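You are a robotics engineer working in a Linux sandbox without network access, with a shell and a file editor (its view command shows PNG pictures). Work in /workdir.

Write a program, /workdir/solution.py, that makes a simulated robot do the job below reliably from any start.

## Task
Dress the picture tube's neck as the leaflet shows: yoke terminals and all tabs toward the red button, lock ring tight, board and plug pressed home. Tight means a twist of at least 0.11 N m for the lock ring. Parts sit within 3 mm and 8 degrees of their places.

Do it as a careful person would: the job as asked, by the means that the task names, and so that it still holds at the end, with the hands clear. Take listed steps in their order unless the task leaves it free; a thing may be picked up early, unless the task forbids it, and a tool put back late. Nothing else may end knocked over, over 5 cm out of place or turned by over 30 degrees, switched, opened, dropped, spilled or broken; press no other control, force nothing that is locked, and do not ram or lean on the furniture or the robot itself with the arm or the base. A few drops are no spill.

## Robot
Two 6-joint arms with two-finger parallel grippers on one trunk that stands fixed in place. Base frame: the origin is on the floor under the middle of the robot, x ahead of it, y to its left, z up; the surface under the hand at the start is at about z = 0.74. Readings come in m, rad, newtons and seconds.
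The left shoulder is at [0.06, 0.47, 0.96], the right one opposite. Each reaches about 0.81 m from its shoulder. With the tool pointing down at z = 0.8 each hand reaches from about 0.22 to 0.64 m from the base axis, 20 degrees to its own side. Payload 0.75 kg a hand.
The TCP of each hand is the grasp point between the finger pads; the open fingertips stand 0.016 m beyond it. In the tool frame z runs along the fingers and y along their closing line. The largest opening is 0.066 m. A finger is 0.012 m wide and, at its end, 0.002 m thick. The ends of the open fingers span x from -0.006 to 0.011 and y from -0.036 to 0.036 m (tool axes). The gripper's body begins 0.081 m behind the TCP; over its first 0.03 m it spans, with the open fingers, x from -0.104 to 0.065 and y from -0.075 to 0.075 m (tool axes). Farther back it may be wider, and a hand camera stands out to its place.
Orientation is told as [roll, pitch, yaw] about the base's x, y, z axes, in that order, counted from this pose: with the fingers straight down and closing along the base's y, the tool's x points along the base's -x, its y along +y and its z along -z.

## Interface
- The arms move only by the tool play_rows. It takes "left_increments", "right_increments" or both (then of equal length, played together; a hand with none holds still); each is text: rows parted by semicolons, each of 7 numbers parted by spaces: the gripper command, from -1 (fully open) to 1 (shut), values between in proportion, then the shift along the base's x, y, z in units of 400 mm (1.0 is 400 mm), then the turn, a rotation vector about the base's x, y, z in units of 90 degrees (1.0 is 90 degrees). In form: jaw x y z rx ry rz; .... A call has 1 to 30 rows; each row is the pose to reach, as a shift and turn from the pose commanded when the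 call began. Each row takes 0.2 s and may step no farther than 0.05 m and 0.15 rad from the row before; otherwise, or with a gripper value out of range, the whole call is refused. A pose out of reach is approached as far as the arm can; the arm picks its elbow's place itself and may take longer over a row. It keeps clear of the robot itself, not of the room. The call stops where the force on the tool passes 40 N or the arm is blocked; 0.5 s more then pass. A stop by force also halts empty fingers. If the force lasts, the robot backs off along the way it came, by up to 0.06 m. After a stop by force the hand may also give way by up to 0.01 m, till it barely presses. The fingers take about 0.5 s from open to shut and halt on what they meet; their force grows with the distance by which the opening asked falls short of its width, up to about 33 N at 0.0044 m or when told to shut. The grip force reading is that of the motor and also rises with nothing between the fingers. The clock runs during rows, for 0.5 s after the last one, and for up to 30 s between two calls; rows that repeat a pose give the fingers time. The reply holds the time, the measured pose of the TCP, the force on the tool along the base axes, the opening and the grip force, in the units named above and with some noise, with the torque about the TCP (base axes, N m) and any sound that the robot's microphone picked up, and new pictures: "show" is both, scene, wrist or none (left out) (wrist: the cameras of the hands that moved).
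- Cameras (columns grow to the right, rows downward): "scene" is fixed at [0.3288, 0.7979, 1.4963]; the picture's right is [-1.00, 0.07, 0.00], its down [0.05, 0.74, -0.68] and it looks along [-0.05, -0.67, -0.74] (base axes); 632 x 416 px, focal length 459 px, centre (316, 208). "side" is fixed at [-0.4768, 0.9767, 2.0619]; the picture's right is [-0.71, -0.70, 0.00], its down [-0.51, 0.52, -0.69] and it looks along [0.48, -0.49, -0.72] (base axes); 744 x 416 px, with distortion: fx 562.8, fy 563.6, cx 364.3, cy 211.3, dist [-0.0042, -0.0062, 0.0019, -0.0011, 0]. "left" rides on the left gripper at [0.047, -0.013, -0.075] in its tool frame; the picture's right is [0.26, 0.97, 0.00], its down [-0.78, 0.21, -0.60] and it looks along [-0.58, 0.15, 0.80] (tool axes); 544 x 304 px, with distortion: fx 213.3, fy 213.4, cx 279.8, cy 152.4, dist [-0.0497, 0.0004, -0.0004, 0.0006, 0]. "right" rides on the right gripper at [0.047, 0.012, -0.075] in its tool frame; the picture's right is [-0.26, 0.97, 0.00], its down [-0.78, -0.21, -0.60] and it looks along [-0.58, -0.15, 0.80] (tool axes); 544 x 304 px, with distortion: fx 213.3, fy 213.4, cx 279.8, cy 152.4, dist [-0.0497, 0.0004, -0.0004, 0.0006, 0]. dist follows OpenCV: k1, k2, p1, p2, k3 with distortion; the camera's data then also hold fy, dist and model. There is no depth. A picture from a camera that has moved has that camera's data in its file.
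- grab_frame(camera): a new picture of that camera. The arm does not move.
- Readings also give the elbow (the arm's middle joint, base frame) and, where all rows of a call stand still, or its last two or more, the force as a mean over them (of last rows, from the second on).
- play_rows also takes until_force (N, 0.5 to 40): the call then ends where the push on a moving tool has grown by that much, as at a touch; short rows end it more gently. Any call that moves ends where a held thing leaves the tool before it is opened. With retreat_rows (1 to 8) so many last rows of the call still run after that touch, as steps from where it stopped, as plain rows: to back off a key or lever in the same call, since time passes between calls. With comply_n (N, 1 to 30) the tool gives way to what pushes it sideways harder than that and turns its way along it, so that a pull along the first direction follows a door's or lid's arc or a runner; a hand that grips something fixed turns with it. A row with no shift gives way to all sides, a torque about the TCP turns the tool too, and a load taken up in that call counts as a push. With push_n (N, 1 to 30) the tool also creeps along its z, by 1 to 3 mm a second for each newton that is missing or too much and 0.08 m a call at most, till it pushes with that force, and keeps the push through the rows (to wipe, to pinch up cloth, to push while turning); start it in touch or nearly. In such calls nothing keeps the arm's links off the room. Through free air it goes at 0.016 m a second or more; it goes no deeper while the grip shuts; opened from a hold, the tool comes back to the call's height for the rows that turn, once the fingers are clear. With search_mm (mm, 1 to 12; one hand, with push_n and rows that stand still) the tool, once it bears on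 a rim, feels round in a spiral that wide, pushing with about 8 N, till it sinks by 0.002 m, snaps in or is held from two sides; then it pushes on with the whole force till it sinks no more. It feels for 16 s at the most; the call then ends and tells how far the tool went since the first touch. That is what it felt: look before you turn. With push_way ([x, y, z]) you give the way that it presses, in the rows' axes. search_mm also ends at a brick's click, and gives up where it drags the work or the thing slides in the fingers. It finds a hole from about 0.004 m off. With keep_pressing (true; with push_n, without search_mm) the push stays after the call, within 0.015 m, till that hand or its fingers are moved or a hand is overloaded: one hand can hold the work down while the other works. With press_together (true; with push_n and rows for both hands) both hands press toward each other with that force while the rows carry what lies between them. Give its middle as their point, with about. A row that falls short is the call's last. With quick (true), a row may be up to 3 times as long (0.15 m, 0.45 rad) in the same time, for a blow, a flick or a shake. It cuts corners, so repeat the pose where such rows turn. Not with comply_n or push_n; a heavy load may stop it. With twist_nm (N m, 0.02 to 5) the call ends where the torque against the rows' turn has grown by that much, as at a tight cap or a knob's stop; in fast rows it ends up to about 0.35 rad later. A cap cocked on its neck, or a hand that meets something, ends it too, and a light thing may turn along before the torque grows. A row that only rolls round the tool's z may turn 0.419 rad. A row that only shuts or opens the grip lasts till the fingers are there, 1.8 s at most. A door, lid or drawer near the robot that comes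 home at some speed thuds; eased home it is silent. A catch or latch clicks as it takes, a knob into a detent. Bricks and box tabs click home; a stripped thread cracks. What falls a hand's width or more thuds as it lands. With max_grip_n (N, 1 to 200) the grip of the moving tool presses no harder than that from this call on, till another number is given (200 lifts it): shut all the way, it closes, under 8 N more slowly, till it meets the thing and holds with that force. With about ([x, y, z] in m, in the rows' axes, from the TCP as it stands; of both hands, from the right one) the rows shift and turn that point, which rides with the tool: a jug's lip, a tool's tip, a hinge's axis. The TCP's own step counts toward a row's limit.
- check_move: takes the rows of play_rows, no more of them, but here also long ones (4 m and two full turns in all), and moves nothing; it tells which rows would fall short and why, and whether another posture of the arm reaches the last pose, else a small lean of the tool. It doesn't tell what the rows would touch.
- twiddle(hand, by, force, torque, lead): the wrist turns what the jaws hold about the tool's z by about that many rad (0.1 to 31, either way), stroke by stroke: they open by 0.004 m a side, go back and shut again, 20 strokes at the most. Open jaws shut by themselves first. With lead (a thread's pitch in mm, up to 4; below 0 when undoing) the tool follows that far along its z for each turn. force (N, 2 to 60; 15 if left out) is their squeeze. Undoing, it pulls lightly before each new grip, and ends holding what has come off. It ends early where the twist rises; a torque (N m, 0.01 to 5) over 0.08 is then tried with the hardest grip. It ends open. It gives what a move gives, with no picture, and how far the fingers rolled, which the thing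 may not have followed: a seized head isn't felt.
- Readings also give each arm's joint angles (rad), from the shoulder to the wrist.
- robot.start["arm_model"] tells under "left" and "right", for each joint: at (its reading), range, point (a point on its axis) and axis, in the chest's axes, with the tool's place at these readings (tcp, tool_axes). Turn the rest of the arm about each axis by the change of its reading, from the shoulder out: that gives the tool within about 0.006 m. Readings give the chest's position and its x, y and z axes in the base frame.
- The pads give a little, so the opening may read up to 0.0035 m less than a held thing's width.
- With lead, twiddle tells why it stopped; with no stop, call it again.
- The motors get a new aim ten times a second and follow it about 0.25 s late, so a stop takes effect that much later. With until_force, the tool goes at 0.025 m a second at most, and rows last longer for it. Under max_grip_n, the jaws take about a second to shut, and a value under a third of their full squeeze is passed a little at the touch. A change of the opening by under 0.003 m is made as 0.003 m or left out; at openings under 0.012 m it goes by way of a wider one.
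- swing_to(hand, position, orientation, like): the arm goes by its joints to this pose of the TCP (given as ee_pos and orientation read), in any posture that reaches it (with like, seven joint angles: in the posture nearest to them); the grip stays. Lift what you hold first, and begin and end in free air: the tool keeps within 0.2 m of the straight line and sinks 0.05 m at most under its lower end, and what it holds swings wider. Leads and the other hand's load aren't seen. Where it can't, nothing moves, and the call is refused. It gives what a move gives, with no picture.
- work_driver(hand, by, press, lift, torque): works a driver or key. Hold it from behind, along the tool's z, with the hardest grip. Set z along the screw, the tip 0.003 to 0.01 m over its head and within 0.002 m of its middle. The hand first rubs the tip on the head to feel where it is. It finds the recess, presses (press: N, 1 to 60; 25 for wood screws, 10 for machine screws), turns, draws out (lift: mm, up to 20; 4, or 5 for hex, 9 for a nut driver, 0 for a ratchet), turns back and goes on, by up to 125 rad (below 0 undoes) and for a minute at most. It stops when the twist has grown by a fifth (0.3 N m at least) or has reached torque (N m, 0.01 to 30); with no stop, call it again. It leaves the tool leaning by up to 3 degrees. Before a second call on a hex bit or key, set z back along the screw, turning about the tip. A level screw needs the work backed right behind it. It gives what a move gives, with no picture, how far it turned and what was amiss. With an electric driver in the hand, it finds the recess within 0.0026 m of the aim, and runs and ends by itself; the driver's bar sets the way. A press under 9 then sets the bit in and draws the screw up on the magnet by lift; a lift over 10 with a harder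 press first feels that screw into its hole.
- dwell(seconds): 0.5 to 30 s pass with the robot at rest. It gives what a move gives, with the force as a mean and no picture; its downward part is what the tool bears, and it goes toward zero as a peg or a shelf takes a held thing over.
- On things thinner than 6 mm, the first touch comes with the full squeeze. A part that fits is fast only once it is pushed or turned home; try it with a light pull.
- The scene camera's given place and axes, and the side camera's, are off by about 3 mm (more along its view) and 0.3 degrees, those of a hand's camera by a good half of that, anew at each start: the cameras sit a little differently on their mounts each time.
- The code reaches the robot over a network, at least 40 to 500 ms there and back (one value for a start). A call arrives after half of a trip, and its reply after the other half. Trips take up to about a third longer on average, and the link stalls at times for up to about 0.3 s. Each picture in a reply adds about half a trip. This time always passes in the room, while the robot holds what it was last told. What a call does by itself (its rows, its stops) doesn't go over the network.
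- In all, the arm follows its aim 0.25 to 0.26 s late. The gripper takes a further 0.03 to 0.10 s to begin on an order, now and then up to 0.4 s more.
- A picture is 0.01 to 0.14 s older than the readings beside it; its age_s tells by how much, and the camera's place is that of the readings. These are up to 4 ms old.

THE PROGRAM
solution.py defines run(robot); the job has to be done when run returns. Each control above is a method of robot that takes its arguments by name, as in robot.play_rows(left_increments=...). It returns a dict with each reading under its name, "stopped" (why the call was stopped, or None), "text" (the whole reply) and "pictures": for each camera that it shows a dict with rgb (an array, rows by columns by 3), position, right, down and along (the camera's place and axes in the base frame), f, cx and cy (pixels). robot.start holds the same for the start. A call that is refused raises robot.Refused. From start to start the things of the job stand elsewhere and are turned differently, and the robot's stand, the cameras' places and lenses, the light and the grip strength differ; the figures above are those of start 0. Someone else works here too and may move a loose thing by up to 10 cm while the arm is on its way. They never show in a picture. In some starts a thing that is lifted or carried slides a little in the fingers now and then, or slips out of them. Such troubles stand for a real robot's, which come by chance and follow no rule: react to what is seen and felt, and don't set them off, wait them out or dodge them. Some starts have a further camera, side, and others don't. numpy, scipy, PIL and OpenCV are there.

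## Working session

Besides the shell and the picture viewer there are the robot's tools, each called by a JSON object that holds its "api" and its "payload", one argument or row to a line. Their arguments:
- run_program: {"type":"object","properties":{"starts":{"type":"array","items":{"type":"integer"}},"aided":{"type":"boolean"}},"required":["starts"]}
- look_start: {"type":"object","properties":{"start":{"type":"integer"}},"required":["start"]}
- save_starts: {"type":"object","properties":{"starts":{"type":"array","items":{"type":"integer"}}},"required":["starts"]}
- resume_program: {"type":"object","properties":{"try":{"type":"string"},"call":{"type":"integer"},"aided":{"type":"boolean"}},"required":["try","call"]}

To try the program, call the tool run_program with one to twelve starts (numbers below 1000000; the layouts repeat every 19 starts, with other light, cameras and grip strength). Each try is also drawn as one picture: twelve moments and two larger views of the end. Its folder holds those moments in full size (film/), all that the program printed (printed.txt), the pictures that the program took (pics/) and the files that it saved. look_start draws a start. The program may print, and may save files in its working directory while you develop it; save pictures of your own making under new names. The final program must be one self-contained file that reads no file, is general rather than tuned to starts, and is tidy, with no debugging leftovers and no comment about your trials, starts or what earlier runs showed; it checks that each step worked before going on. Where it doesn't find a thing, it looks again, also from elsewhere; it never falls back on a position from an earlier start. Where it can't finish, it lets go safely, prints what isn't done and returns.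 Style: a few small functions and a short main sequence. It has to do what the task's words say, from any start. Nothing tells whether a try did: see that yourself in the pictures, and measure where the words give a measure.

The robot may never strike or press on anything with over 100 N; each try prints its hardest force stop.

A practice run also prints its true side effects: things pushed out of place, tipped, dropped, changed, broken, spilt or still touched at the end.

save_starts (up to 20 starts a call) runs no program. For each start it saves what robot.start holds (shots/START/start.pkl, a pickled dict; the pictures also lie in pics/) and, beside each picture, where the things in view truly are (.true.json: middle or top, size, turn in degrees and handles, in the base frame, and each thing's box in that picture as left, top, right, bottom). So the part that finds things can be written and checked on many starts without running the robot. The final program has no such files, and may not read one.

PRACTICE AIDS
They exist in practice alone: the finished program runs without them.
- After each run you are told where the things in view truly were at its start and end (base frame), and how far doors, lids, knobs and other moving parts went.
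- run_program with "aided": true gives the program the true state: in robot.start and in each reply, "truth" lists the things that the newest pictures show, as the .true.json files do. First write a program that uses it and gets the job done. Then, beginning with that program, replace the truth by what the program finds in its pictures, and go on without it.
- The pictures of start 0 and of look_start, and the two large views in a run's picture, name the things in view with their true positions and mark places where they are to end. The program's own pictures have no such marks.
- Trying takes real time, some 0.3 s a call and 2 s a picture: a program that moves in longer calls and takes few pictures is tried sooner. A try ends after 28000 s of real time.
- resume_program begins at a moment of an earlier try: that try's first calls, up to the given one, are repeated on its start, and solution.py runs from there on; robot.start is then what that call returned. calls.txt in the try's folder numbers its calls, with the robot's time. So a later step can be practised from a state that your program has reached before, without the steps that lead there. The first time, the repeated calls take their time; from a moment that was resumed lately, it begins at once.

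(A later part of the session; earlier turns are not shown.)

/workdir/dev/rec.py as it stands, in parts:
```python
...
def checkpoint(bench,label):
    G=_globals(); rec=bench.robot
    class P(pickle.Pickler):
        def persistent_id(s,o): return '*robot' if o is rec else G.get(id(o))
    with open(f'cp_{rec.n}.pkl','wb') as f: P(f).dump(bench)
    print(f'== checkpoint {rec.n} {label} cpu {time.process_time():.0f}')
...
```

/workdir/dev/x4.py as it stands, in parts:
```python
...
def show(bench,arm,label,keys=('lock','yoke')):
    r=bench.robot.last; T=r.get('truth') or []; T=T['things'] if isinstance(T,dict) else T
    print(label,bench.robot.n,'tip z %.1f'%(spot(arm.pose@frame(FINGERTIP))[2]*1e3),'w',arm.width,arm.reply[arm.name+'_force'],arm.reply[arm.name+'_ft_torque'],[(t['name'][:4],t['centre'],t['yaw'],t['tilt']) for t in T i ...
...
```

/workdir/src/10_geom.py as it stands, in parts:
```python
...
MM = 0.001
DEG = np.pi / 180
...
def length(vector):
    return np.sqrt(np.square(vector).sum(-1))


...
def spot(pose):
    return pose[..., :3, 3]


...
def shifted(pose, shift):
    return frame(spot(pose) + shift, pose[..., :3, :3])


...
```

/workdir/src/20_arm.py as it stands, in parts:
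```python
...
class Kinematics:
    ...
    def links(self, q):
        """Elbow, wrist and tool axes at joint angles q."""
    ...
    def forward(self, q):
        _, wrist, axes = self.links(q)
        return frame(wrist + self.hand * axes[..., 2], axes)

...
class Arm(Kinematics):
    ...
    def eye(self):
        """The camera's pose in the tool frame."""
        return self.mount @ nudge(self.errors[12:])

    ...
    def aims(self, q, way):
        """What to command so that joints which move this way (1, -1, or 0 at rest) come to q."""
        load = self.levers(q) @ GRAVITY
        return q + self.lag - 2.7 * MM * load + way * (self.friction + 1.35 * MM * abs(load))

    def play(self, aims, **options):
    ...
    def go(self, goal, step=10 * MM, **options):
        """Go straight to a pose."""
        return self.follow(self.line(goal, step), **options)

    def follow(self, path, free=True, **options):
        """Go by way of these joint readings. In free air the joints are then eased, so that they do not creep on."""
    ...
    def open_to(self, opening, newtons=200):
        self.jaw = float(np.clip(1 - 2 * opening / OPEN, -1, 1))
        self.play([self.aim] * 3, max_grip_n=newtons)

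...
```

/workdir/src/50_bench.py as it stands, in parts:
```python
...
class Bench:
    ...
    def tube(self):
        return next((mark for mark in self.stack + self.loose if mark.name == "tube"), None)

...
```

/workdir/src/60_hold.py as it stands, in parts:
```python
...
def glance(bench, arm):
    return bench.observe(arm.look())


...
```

{"api": "resume_program", "payload": {
  "try": "035_start4",
  "call": 473,
  "aided": true
}}

```text
start 4: the program ran to its end; ended at 827 s after 36 calls; force stops 0; side effects: none; picture: runs/036_start4/film.png
truly, at the start (base frame, m): rubber cushion middle [0.285, 0.36, 0.759], turned -90.0 degrees; deflection yoke middle [0.426, 0.416, 0.791], turned 31.0 degrees; magnet ring middle [0.365, -0.11, 0.758], turned -90.0 degrees; magnet ring middle [0.29, 0.44, 0.758], turned 90.0 degrees; spacer ring middle [0.37, 0.515, 0.757], turned -90.0 degrees; magnet ring middle [0.28, -0.035, 0.758], turned -90.0 degrees; magnet ring middle [0.28, 0.515, 0.758], turned -90.0 degrees; spacer ring middle [0.285, 0.04, 0.757], turned -90.0 degrees; magnet ring middle [0.29, -0.11, 0.758], turned 90.0 degrees; magnet ring middle [0.365, -0.035, 0.758], turned -90.0 degrees; lock ring middle [0.37, 0.04, 0.754], turned -90.0 degrees; neck board middle [0.437, 0.005, 0.76], turned 132.0 degrees; spark gap plug middle [0.38, -0.143, 0.754], turned -82.0 degrees; picture tube middle [0.375, 0.2, 0.841], turned -90.0 degrees; tube job board middle [0.44, 0.2, 0.752], turned -90.0 degrees; tube leaflet middle [0.601, 0.2, 0.881], turned -90.0 degrees
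truly, at the end (base frame, m): rubber cushion middle [0.375, 0.2, 0.821], turned 135.0 degrees; deflection yoke middle [0.375, 0.203, 0.867], turned 171.0 degrees; magnet ring middle [0.376, 0.206, 0.868], turned 171.0 degrees; magnet ring middle [0.376, 0.205, 0.864], turned 169.0 degrees; magnet ring middle [0.375, 0.205, 0.875], turned 176.0 degrees; magnet ring middle [0.375, 0.205, 0.879], turned 176.0 degrees; magnet ring middle [0.375, 0.205, 0.89], turned 171.0 degrees; magnet ring middle [0.375, 0.205, 0.886], turned 172.0 degrees; lock ring middle [0.375, 0.2, 0.898], turned -7.0 degrees; neck board middle [0.437, 0.005, 0.76], turned 132.0 degrees; spark gap plug middle [0.38, -0.143, 0.754], turned -82.0 degrees; picture tube middle [0.375, 0.2, 0.841], turned -90.0 degrees; tube job board middle [0.44, 0.2, 0.752], turned -90.0 degrees; tube leaflet middle [0.601, 0.2, 0.881], turned -90.0 degrees; pocket torch middle [0.285, -0.485, 0.787], turned -86.0 degrees; valve carton middle [0.215, -0.485, 0.778], turned -86.0 degrees
37, 0.2, 0.875], -92.0, 0), ('magn', [0.37, 0.2, 0.879], -92.0, 0), ('magn', [0.369, 0.201, 0.889], -95.0, 0), ('magn', [0.369, 0.2, 0.885], -95.0, 0), ('lock', [0.375, 0.2, 0.9], -137.0, 0)]
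[ 0.73  0.29  1.69 -0.03  1.18 -2.6 ] [ -1.57   0.38 167.07]
gripped 494 tip z 901.1 w 0.0403 [2.6, -3.1, 0.1] [0.07, 0.04, 0.01] [('defl', [0.372, 0.201, 0.867], -97.0, 0), ('lock', [0.375, 0.2, 0.901], -137.0, 0)]
pressed 495 tip z 901.1 w 0.0403 [1.8, -0.5, 12.4] [0.09, 0.07, -0.03] [('defl', [0.372, 0.201, 0.867], -97.0, 0), ('lock', [0.375, 0.2, 0.9], -137.0, 0)]
[ 0.  0.  0.  0. -2.  0.]
turned 496 tip z 898.8 w 0.04 [0.1, -0.1, 8.6] [0.04, 0.05, 0.16] [('defl', [0.372, 0.201, 0.867], -97.0, 0), ('lock', [0.375, 0.2, 0.9], 77.0, 0)]
turned 497 tip z 897.4 w 0.0397 [2.9, -3.3, 7.8] [0.25, 0.0, 0.08] [('defl', [0.372, 0.201, 0.867], -98.0, 0), ('lock', [0.375, 0.2, 0.899], -71.0, 0)]
open 500 tip z 897.3 w 0.0539 [0.6, 0.9, -1.9] [-0.02, -0.05, -0.11] [('defl', [0.372, 0.201, 0.867], -98.0, 0), ('magn', [0.369, 0.201, 0.868], -98.0, 0), ('magn', [0.37, 0.202, 0.864], -100.0, 0), ('magn', [0.37, 0.2, 0.875], -92.0, 0), ('magn', [0.37, 0.2, 0.879], -92.0, 0), ('magn', [0.37, 0.201, 0.89], -97.0, 0), ('magn', [0.37, 0.2, 0.886], -96.0, 0), ('lock', [0.375, 0.2, 0.899], -71.0, 0)]
[ 0.73  0.29  1.68 -0.03  1.18 -2.6 ] [ -1.29   0.31 165.  ]
gripped 503 tip z 897.7 w 0.0397 [-1.6, 1.6, -0.2] [-0.02, -0.07, -0.16] [('defl', [0.372, 0.201, 0.867], -98.0, 0), ('lock', [0.374, 0.2, 0.899], -71.0, 0)]
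pressed 504 tip z 897.7 w 0.0397 [-0.1, 1.0, 10.7] [-0.18, 0.07, 0.02] [('defl', [0.372, 0.201, 0.867], -98.0, 0), ('lock', [0.374, 0.2, 0.899], -71.0, 0)]
[-2.  0.  0.  2. -2.  0.]
turned 505 tip z 896.9 w 0.0397 [1.9, -1.7, 8.5] [0.26, -0.09, 0.1] [('defl', [0.372, 0.201, 0.867], -98.0, 0), ('lock', [0.375, 0.2, 0.898], 141.0, 0)]
turned 506 tip z 894.8 w 0.0397 [1.8, -1.2, 7.3] [0.07, -0.11, 0.35] [('defl', [0.375, 0.203, 0.867], 171.0, 0), ('lock', [0.375, 0.2, 0.898], -6.0, 0)]
open 509 tip z 895.0 w 0.0536 [-2.5, 1.2, -1.2] [-0.04, -0.03, -0.14] [('defl', [0.375, 0.203, 0.867], 171.0, 0), ('magn', [0.376, 0.206, 0.868], 171.0, 0), ('magn', [0.376, 0.205, 0.864], 169.0, 0), ('magn', [0.375, 0.205, 0.875], 176.0, 0), ('magn', [0.375, 0.205, 0.879], 176.0, 0), ('magn', [0.375, 0.205, 0.89], 171.0, 0), ('magn', [0.375, 0.205, 0.886], 172.0, 0), ('lock', [0.375, 0.2, 0.898], -7.0, 0)]
[ 0.73  0.3   1.68 -0.03  1.18 -2.58] [ -1.5    0.35 162.74]
== checkpoint 509 turned cpu 3
```

```bash
cd /workdir; cut -c1-420 runs/036_start4/printed.txt | sed "s/('magn', //g"
```

```text
gripped 476 tip z 903.3 w 0.0409 [-3.4, 2.8, 0.5] [-0.03, -0.11, -0.01] [('defl', [0.373, 0.199, 0.867], -94.0, 0), ('lock', [0.376, 0.199, 0.904], 97.0, 0)]
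pressed 477 tip z 903.3 w 0.0409 [-2.8, 1.4, 10.8] [0.03, -0.09, 0.03] [('defl', [0.373, 0.199, 0.867], -94.0, 0), ('lock', [0.375, 0.199, 0.904], 97.0, 0)]
[0. 0. 0. 0. 0. 0.]
turned 478 tip z 902.0 w 0.0409 [1.1, -2.4, 10.4] [0.12, -0.01, 0.16] [('defl', [0.372, 0.2, 0.867], -95.0, 1), ('lock', [0.375, 0.2, 0.903], -52.0, 1)]
turned 479 tip z 901.3 w 0.0409 [-3.6, 1.3, 9.2] [0.16, 0.01, 0.15] [('defl', [0.372, 0.2, 0.867], -96.0, 0), ('lock', [0.375, 0.2, 0.902], 159.0, 0)]
open 482 tip z 901.4 w 0.0539 [-2.7, 0.6, -0.8] [-0.05, -0.04, -0.01] [('defl', [0.372, 0.2, 0.867], -96.0, 0), [0.369, 0.201, 0.868], -96.0, 0), [0.37, 0.201, 0.864], -98.0, 0), [0.37, 0.2, 0.875], -91.0, 0), [0.37, 0.2, 0.879], -91.0, 0), [0.369, 0.2, 0.889], -95.0, 0), [0.369, 0.2, 0.885], -94.0, 0), ('lock', [0.374, 0.2, 0.902], 159.0, 0)]
[ 0.73  0.28  1.69 -0.03  1.18 -2.59] [ -2.41   0.13 169.05]
gripped 485 tip z 902.1 w 0.0406 [3.7, -2.2, 0.3] [0.08, 0.12, -0.03] [('defl', [0.372, 0.2, 0.867], -96.0, 0), ('lock', [0.375, 0.2, 0.902], 160.0, 0)]
pressed 486 tip z 902.4 w 0.0406 [-2.1, 2.6, 10.7] [-0.19, -0.01, 0.02] [('defl', [0.372, 0.2, 0.867], -96.0, 0), ('lock', [0.375, 0.2, 0.902], 160.0, 0)]
[ 0.  2. -4.  0.  2.  0.]
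turned 487 tip z 900.5 w 0.0406 [5.2, -3.6, 11.6] [0.14, 0.02, 0.16] [('defl', [0.372, 0.201, 0.867], -96.0, 0), ('lock', [0.375, 0.2, 0.901], 12.0, 0)]
turned 488 tip z 899.2 w 0.0406 [0.0, -0.5, 7.7] [0.14, -0.08, 0.16] [('defl', [0.372, 0.201, 0.867], -97.0, 0), ('lock', [0.375, 0.2, 0.9], -137.0, 0)]
open 491 tip z 899.4 w 0.0536 [-3.8, 2.1, -1.6] [-0.05, -0.04, 0.11] [('defl', [0.372, 0.201, 0.867], -97.0, 0), [0.369, 0.201, 0.868], -97.0, 0), [0.37, 0.202, 0.864], -99.0, 0), [0.37, 0.2, 0.875], -92.0, 0), [0.37, 0.2, 0.879], -92.0, 0), [0.369, 0.201, 0.889], -95.0, 0), [0.369, 0.2, 0.885], -95.0, 0), ('lock', [0.375, 0.2, 0.9], -137.0, 0)]
[ 0.73  0.29  1.69 -0.03  1.18 -2.6 ] [ -1.57   0.38 167.07]
gripped 494 tip z 901.1 w 0.0403 [2.6, -3.1, 0.1] [0.07, 0.04, 0.01] [('defl', [0.372, 0.201, 0.867], -97.0, 0), ('lock', [0.375, 0.2, 0.901], -137.0, 0)]
pressed 495 tip z 901.1 w 0.0403 [1.8, -0.5, 12.4] [0.09, 0.07, -0.03] [('defl', [0.372, 0.201, 0.867], -97.0, 0), ('lock', [0.375, 0.2, 0.9], -137.0, 0)]
[ 0.  0.  0.  0. -2.  0.]
turned 496 tip z 898.8 w 0.04 [0.1, -0.1, 8.6] [0.04, 0.05, 0.16] [('defl', [0.372, 0.201, 0.867], -97.0, 0), ('lock', [0.375, 0.2, 0.9], 77.0, 0)]
turned 497 tip z 897.4 w 0.0397 [2.9, -3.3, 7.8] [0.25, 0.0, 0.08] [('defl', [0.372, 0.201, 0.867], -98.0, 0), ('lock', [0.375, 0.2, 0.899], -71.0, 0)]
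open 500 tip z 897.3 w 0.0539 [0.6, 0.9, -1.9] [-0.02, -0.05, -0.11] [('defl', [0.372, 0.201, 0.867], -98.0, 0), [0.369, 0.201, 0.868], -98.0, 0), [0.37, 0.202, 0.864], -100.0, 0), [0.37, 0.2, 0.875], -92.0, 0), [0.37, 0.2, 0.879], -92.0, 0), [0.37, 0.201, 0.89], -97.0, 0), [0.37, 0.2, 0.886], -96.0, 0), ('lock', [0.375, 0.2, 0.899], -71.0, 0)]
[ 0.73  0.29  1.68 -0.03  1.18 -2.6 ] [ -1.29   0.31 165.  ]
gripped 503 tip z 897.7 w 0.0397 [-1.6, 1.6, -0.2] [-0.02, -0.07, -0.16] [('defl', [0.372, 0.201, 0.867], -98.0, 0), ('lock', [0.374, 0.2, 0.899], -71.0, 0)]
pressed 504 tip z 897.7 w 0.0397 [-0.1, 1.0, 10.7] [-0.18, 0.07, 0.02] [('defl', [0.372, 0.201, 0.867], -98.0, 0), ('lock', [0.374, 0.2, 0.899], -71.0, 0)]
[-2.  0.  0.  2. -2.  0.]
turned 505 tip z 896.9 w 0.0397 [1.9, -1.7, 8.5] [0.26, -0.09, 0.1] [('defl', [0.372, 0.201, 0.867], -98.0, 0), ('lock', [0.375, 0.2, 0.898], 141.0, 0)]
turned 506 tip z 894.8 w 0.0397 [1.8, -1.2, 7.3] [0.07, -0.11, 0.35] [('defl', [0.375, 0.203, 0.867], 171.0, 0), ('lock', [0.375, 0.2, 0.898], -6.0, 0)]
open 509 tip z 895.0 w 0.0536 [-2.5, 1.2, -1.2] [-0.04, -0.03, -0.14] [('defl', [0.375, 0.203, 0.867], 171.0, 0), [0.376, 0.206, 0.868], 171.0, 0), [0.376, 0.205, 0.864], 169.0, 0), [0.375, 0.205, 0.875], 176.0, 0), [0.375, 0.205, 0.879], 176.0, 0), [0.375, 0.205, 0.89], 171.0, 0), [0.375, 0.205, 0.886], 172.0, 0), ('lock', [0.375, 0.2, 0.898], -7.0, 0)]
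[ 0.73  0.3   1.68 -0.03  1.18 -2.58] [ -1.5    0.35 162.74]
== checkpoint 509 turned cpu 3
```

```bash
cd /workdir
cat > dev/trials.py <<'E'
arm=bench.arms[0]; T=bench.tube.pose
def pressing(arm,q,force):
    elbow=arm.links(q)[0]; p=spot(arm.forward(q)); r=np.array([0,length((p-arm.shoulder)[:2]),length((p-elbow)[:2]),0,0,0])
    return arm.aims(q,np.sign(r))+2.7*MM*force*r
def roll(arm,to,step=.3): 
    q=arm.q.copy(); q[5]=to; n=int(abs(to-arm.q[5])/step)+2; return np.linspace(arm.q,q,n)[1:]
arm.go(shifted(arm.pose,1.5*MM*Z))
arm.open_to(0); show(bench,arm,'gripped')
arm.follow(roll(arm,arm.q[5]+99*DEG,.1)); show(bench,arm,'back')
arm.open_to(54*MM); glance(bench,arm); show(bench,arm,'open'); checkpoint(bench,'aligned')
for F in (0,6,12,20,28):
    arm.open_to(0); q0=arm.q.copy()
    arm.play([pressing(arm,q0,f*F) for f in (.3,.6,1,1,1)]); show(bench,arm,f'pressed {F}')
    for a in (1,2,3):
        arm.play([pressing(arm,q0-np.eye(6)[5]*b*.12,F) for b in (a-.66,a-.33,a)]); show(bench,arm,'   turned')
    arm.play([arm.aims(arm.q,0)]*2); arm.open_to(54*MM); show(bench,arm,' open')
E
echo "036_start4 509" > dev/resume.txt
```

```text
(no output)
```

{"api": "resume_program", "payload": {
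  "try": "036_start4",
  "call": 509,
  "aided": true
}}

```text
start 4: the program ran to its end; ended at 884 s after 40 calls; force stops 0; side effects: none; picture: runs/037_start4/film.png
truly, at the start (base frame, m): rubber cushion middle [0.285, 0.36, 0.759], turned -90.0 degrees; deflection yoke middle [0.426, 0.416, 0.791], turned 31.0 degrees; magnet ring middle [0.365, -0.11, 0.758], turned -90.0 degrees; magnet ring middle [0.29, 0.44, 0.758], turned 90.0 degrees; spacer ring middle [0.37, 0.515, 0.757], turned -90.0 degrees; magnet ring middle [0.28, -0.035, 0.758], turned -90.0 degrees; magnet ring middle [0.28, 0.515, 0.758], turned -90.0 degrees; spacer ring middle [0.285, 0.04, 0.757], turned -90.0 degrees; magnet ring middle [0.29, -0.11, 0.758], turned 90.0 degrees; magnet ring middle [0.365, -0.035, 0.758], turned -90.0 degrees; lock ring middle [0.37, 0.04, 0.754], turned -90.0 degrees; neck board middle [0.437, 0.005, 0.76], turned 132.0 degrees; spark gap plug middle [0.38, -0.143, 0.754], turned -82.0 degrees; picture tube middle [0.375, 0.2, 0.841], turned -90.0 degrees; tube job board middle [0.44, 0.2, 0.752], turned -90.0 degrees; tube leaflet middle [0.601, 0.2, 0.881], turned -90.0 degrees
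truly, at the end (base frame, m): rubber cushion middle [0.376, 0.2, 0.821], turned 87.0 degrees; deflection yoke middle [0.375, 0.203, 0.867], turned -177.0 degrees; magnet ring middle [0.375, 0.206, 0.868], turned -177.0 degrees; magnet ring middle [0.376, 0.206, 0.864], turned -179.0 degrees; magnet ring middle [0.374, 0.205, 0.875], turned -172.0 degrees; magnet ring middle [0.375, 0.205, 0.879], turned -173.0 degrees; magnet ring middle [0.375, 0.205, 0.89], turned 178.0 degrees; magnet ring middle [0.375, 0.205, 0.886], turned 180.0 degrees; lock ring middle [0.375, 0.201, 0.898], turned -1.0 degrees; neck board middle [0.437, 0.005, 0.76], turned 132.0 degrees; spark gap plug middle [0.379, -0.143, 0.754], turned -82.0 degrees; picture tube middle [0.375, 0.2, 0.841], turned -90.0 degrees; tube job board middle [0.44, 0.2, 0.752], turned -90.0 degrees; tube leaflet middle [0.601, 0.2, 0.881], turned -90.0 degrees; pocket torch middle [0.285, -0.485, 0.787], turned -86.0 degrees; valve carton middle [0.215, -0.485, 0.778], turned -86.0 degrees
6 [-0.6, -0.3, -1.3] [-0.05, -0.05, -0.01] [('defl', [0.374, 0.202, 0.867], -128.0, 0), ('lock', [0.376, 0.2, 0.898], 53.0, 0)]
pressed 12 530 tip z 898.2 w 0.0397 [-1.5, 1.2, 8.4] [-0.35, -0.33, 0.03] [('defl', [0.374, 0.202, 0.867], -128.0, 0), ('lock', [0.376, 0.2, 0.898], 53.0, 0)]
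   turned 531 tip z 897.9 w 0.0397 [-2.6, 1.7, 10.1] [-0.14, -0.17, 0.4] [('defl', [0.374, 0.202, 0.867], -133.0, 0), ('lock', [0.376, 0.2, 0.898], 48.0, 0)]
   turned 532 tip z 897.9 w 0.0397 [1.5, -2.0, 13.2] [0.1, 0.12, 0.44] [('defl', [0.374, 0.202, 0.867], -139.0, 0), ('lock', [0.375, 0.201, 0.898], 41.0, 0)]
   turned 533 tip z 897.9 w 0.0397 [-2.4, 2.3, 10.1] [-0.11, -0.16, 0.35] [('defl', [0.374, 0.203, 0.867], -145.0, 0), ('lock', [0.376, 0.2, 0.898], 34.0, 0)]
 open 535 tip z 898.7 w 0.0536 [3.1, -2.3, 0.6] [0.01, 0.0, -0.14] [('defl', [0.374, 0.203, 0.867], -145.0, 0), ('lock', [0.376, 0.2, 0.898], 34.0, 0)]
pressed 20 537 tip z 898.1 w 0.0397 [4.6, -3.0, 16.1] [-0.05, 0.14, -0.01] [('defl', [0.374, 0.203, 0.867], -145.0, 0), ('lock', [0.376, 0.2, 0.898], 34.0, 0)]
   turned 538 tip z 897.0 w 0.0397 [0.7, -1.6, 16.1] [0.0, 0.05, 0.49] [('defl', [0.374, 0.203, 0.867], -149.0, 0), ('lock', [0.375, 0.201, 0.898], 29.0, 0)]
   turned 539 tip z 897.0 w 0.0397 [-1.8, 1.9, 14.8] [-0.11, -0.05, 0.51] [('defl', [0.374, 0.203, 0.867], -155.0, 0), ('lock', [0.375, 0.201, 0.898], 23.0, 0)]
   turned 540 tip z 897.0 w 0.0397 [1.1, -1.8, 14.7] [-0.03, -0.05, 0.47] [('defl', [0.375, 0.203, 0.867], -161.0, 0), ('lock', [0.375, 0.201, 0.898], 16.0, 0)]
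 open 542 tip z 897.5 w 0.0539 [-2.0, 2.9, -0.9] [0.03, 0.04, -0.13] [('defl', [0.375, 0.203, 0.867], -161.0, 0), ('lock', [0.375, 0.201, 0.898], 16.0, 0)]
pressed 28 544 tip z 896.7 w 0.0397 [-1.3, 2.0, 19.1] [-0.29, -0.04, 0.04] [('defl', [0.375, 0.203, 0.867], -161.0, 0), ('lock', [0.375, 0.201, 0.898], 16.0, 0)]
   turned 545 tip z 896.3 w 0.04 [1.6, -1.9, 21.4] [-0.16, 0.06, 0.58] [('defl', [0.375, 0.203, 0.867], -165.0, 0), ('lock', [0.375, 0.201, 0.898], 12.0, 0)]
   turned 546 tip z 896.3 w 0.04 [0.4, -1.5, 21.0] [-0.13, 0.03, 0.57] [('defl', [0.375, 0.203, 0.867], -171.0, 0), ('lock', [0.375, 0.201, 0.898], 5.0, 0)]
   turned 547 tip z 895.4 w 0.04 [0.5, -1.5, 18.4] [-0.2, 0.04, 0.56] [('defl', [0.375, 0.203, 0.867], -176.0, 0), ('lock', [0.375, 0.201, 0.898], -1.0, 0)]
 open 549 tip z 896.0 w 0.0539 [-5.5, 4.0, -0.4] [0.05, 0.04, -0.11] [('defl', [0.375, 0.203, 0.867], -177.0, 0), ('lock', [0.375, 0.201, 0.898], -1.0, 0)]
```

```bash
cd /workdir; python3 - <<'E'
import re,glob
f=sorted(glob.glob('runs/*/printed.txt'))[-1]
for l in open(f):
    y=re.findall(r"\], (-?\d+\.\d), \d+\)",l)
    print(l[:l.find("[('")][:110], y, (float(y[1])-float(y[0]))%360 if len(y)==2 else '')
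E
```

```text
gripped 511 tip z 896.7 w 0.0397 [0.7, 0.1, 0.4] [-0.01, -0.03, -0.03]  ['171.0', '-7.0'] 182.0
back 512 tip z 897.7 w 0.0397 [-2.1, 1.8, 0.5] [-0.27, -0.29, -0.02]  ['-90.0', '93.0'] 183.0
open 514 tip z 897.5 w 0.0536 [-2.9, 1.6, -1.6] [-0.06, -0.06, 0.02]  ['-90.0', '93.0'] 183.0
== checkpoint 514 aligned cpu 1 [] 
pressed 0 516 tip z 897.8 w 0.0397 [1.3, -1.8, 3.1] [0.01, 0.15, 0.03]  ['-90.0', '93.0'] 183.0
   turned 517 tip z 897.8 w 0.0397 [1.0, -1.5, 3.5] [0.12, 0.03, 0.26]  ['-95.0', '87.0'] 182.0
   turned 518 tip z 897.5 w 0.0397 [-2.2, 1.8, -0.3] [-0.11, -0.18, 0.22]  ['-102.0', '80.0'] 182.0
   turned 519 tip z 897.5 w 0.0397 [0.2, 0.8, 3.2] [0.04, -0.07, 0.23]  ['-109.0', '73.0'] 182.0
 open 521 tip z 898.6 w 0.0536 [-3.7, 2.9, -2.0] [-0.03, -0.05, -0.01]  ['-109.0', '73.0'] 182.0
pressed 6 523 tip z 898.3 w 0.0397 [-2.4, 2.7, 4.4] [-0.29, -0.37, 0.02]  ['-109.0', '73.0'] 182.0
   turned 524 tip z 898.7 w 0.0397 [2.4, -2.9, 8.7] [-0.04, -0.05, 0.26]  ['-115.0', '67.0'] 182.0
   turned 525 tip z 898.7 w 0.0397 [-2.0, 1.1, 3.5] [-0.29, -0.33, 0.23]  ['-121.0', '60.0'] 181.0
   turned 526 tip z 898.7 w 0.0397 [0.6, -0.8, 7.5] [-0.01, -0.01, 0.3]  ['-128.0', '53.0'] 181.0
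 open 528 tip z 898.7 w 0.0536 [-0.6, -0.3, -1.3] [-0.05, -0.05, -0.01]  ['-128.0', '53.0'] 181.0
pressed 12 530 tip z 898.2 w 0.0397 [-1.5, 1.2, 8.4] [-0.35, -0.33, 0.03]  ['-128.0', '53.0'] 181.0
   turned 531 tip z 897.9 w 0.0397 [-2.6, 1.7, 10.1] [-0.14, -0.17, 0.4]  ['-133.0', '48.0'] 181.0
   turned 532 tip z 897.9 w 0.0397 [1.5, -2.0, 13.2] [0.1, 0.12, 0.44]  ['-139.0', '41.0'] 180.0
   turned 533 tip z 897.9 w 0.0397 [-2.4, 2.3, 10.1] [-0.11, -0.16, 0.35]  ['-145.0', '34.0'] 179.0
 open 535 tip z 898.7 w 0.0536 [3.1, -2.3, 0.6] [0.01, 0.0, -0.14]  ['-145.0', '34.0'] 179.0
pressed 20 537 tip z 898.1 w 0.0397 [4.6, -3.0, 16.1] [-0.05, 0.14, -0.01]  ['-145.0', '34.0'] 179.0
   turned 538 tip z 897.0 w 0.0397 [0.7, -1.6, 16.1] [0.0, 0.05, 0.49]  ['-149.0', '29.0'] 178.0
   turned 539 tip z 897.0 w 0.0397 [-1.8, 1.9, 14.8] [-0.11, -0.05, 0.51]  ['-155.0', '23.0'] 178.0
   turned 540 tip z 897.0 w 0.0397 [1.1, -1.8, 14.7] [-0.03, -0.05, 0.47]  ['-161.0', '16.0'] 177.0
 open 542 tip z 897.5 w 0.0539 [-2.0, 2.9, -0.9] [0.03, 0.04, -0.13]  ['-161.0', '16.0'] 177.0
pressed 28 544 tip z 896.7 w 0.0397 [-1.3, 2.0, 19.1] [-0.29, -0.04, 0.04]  ['-161.0', '16.0'] 177.0
   turned 545 tip z 896.3 w 0.04 [1.6, -1.9, 21.4] [-0.16, 0.06, 0.58]  ['-165.0', '12.0'] 177.0
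   turned 546 tip z 896.3 w 0.04 [0.4, -1.5, 21.0] [-0.13, 0.03, 0.57]  ['-171.0', '5.0'] 176.0
   turned 547 tip z 895.4 w 0.04 [0.5, -1.5, 18.4] [-0.2, 0.04, 0.56]  ['-176.0', '-1.0'] 175.0
 open 549 tip z 896.0 w 0.0539 [-5.5, 4.0, -0.4] [0.05, 0.04, -0.11]  ['-177.0', '-1.0'] 176.0
```

```bash
cd /workdir && ls && wc -l src/*.py
```

```text
__pycache__
dev
old
pics
runs
shots
solution.py
src
start0
tools
v
  115 src/10_geom.py
  166 src/15_shapes.py
  221 src/20_arm.py
  223 src/30_vision.py
   90 src/40_map.py
  157 src/50_bench.py
  160 src/55_ways.py
  238 src/60_hold.py
  111 src/65_seat.py
 1481 total
```

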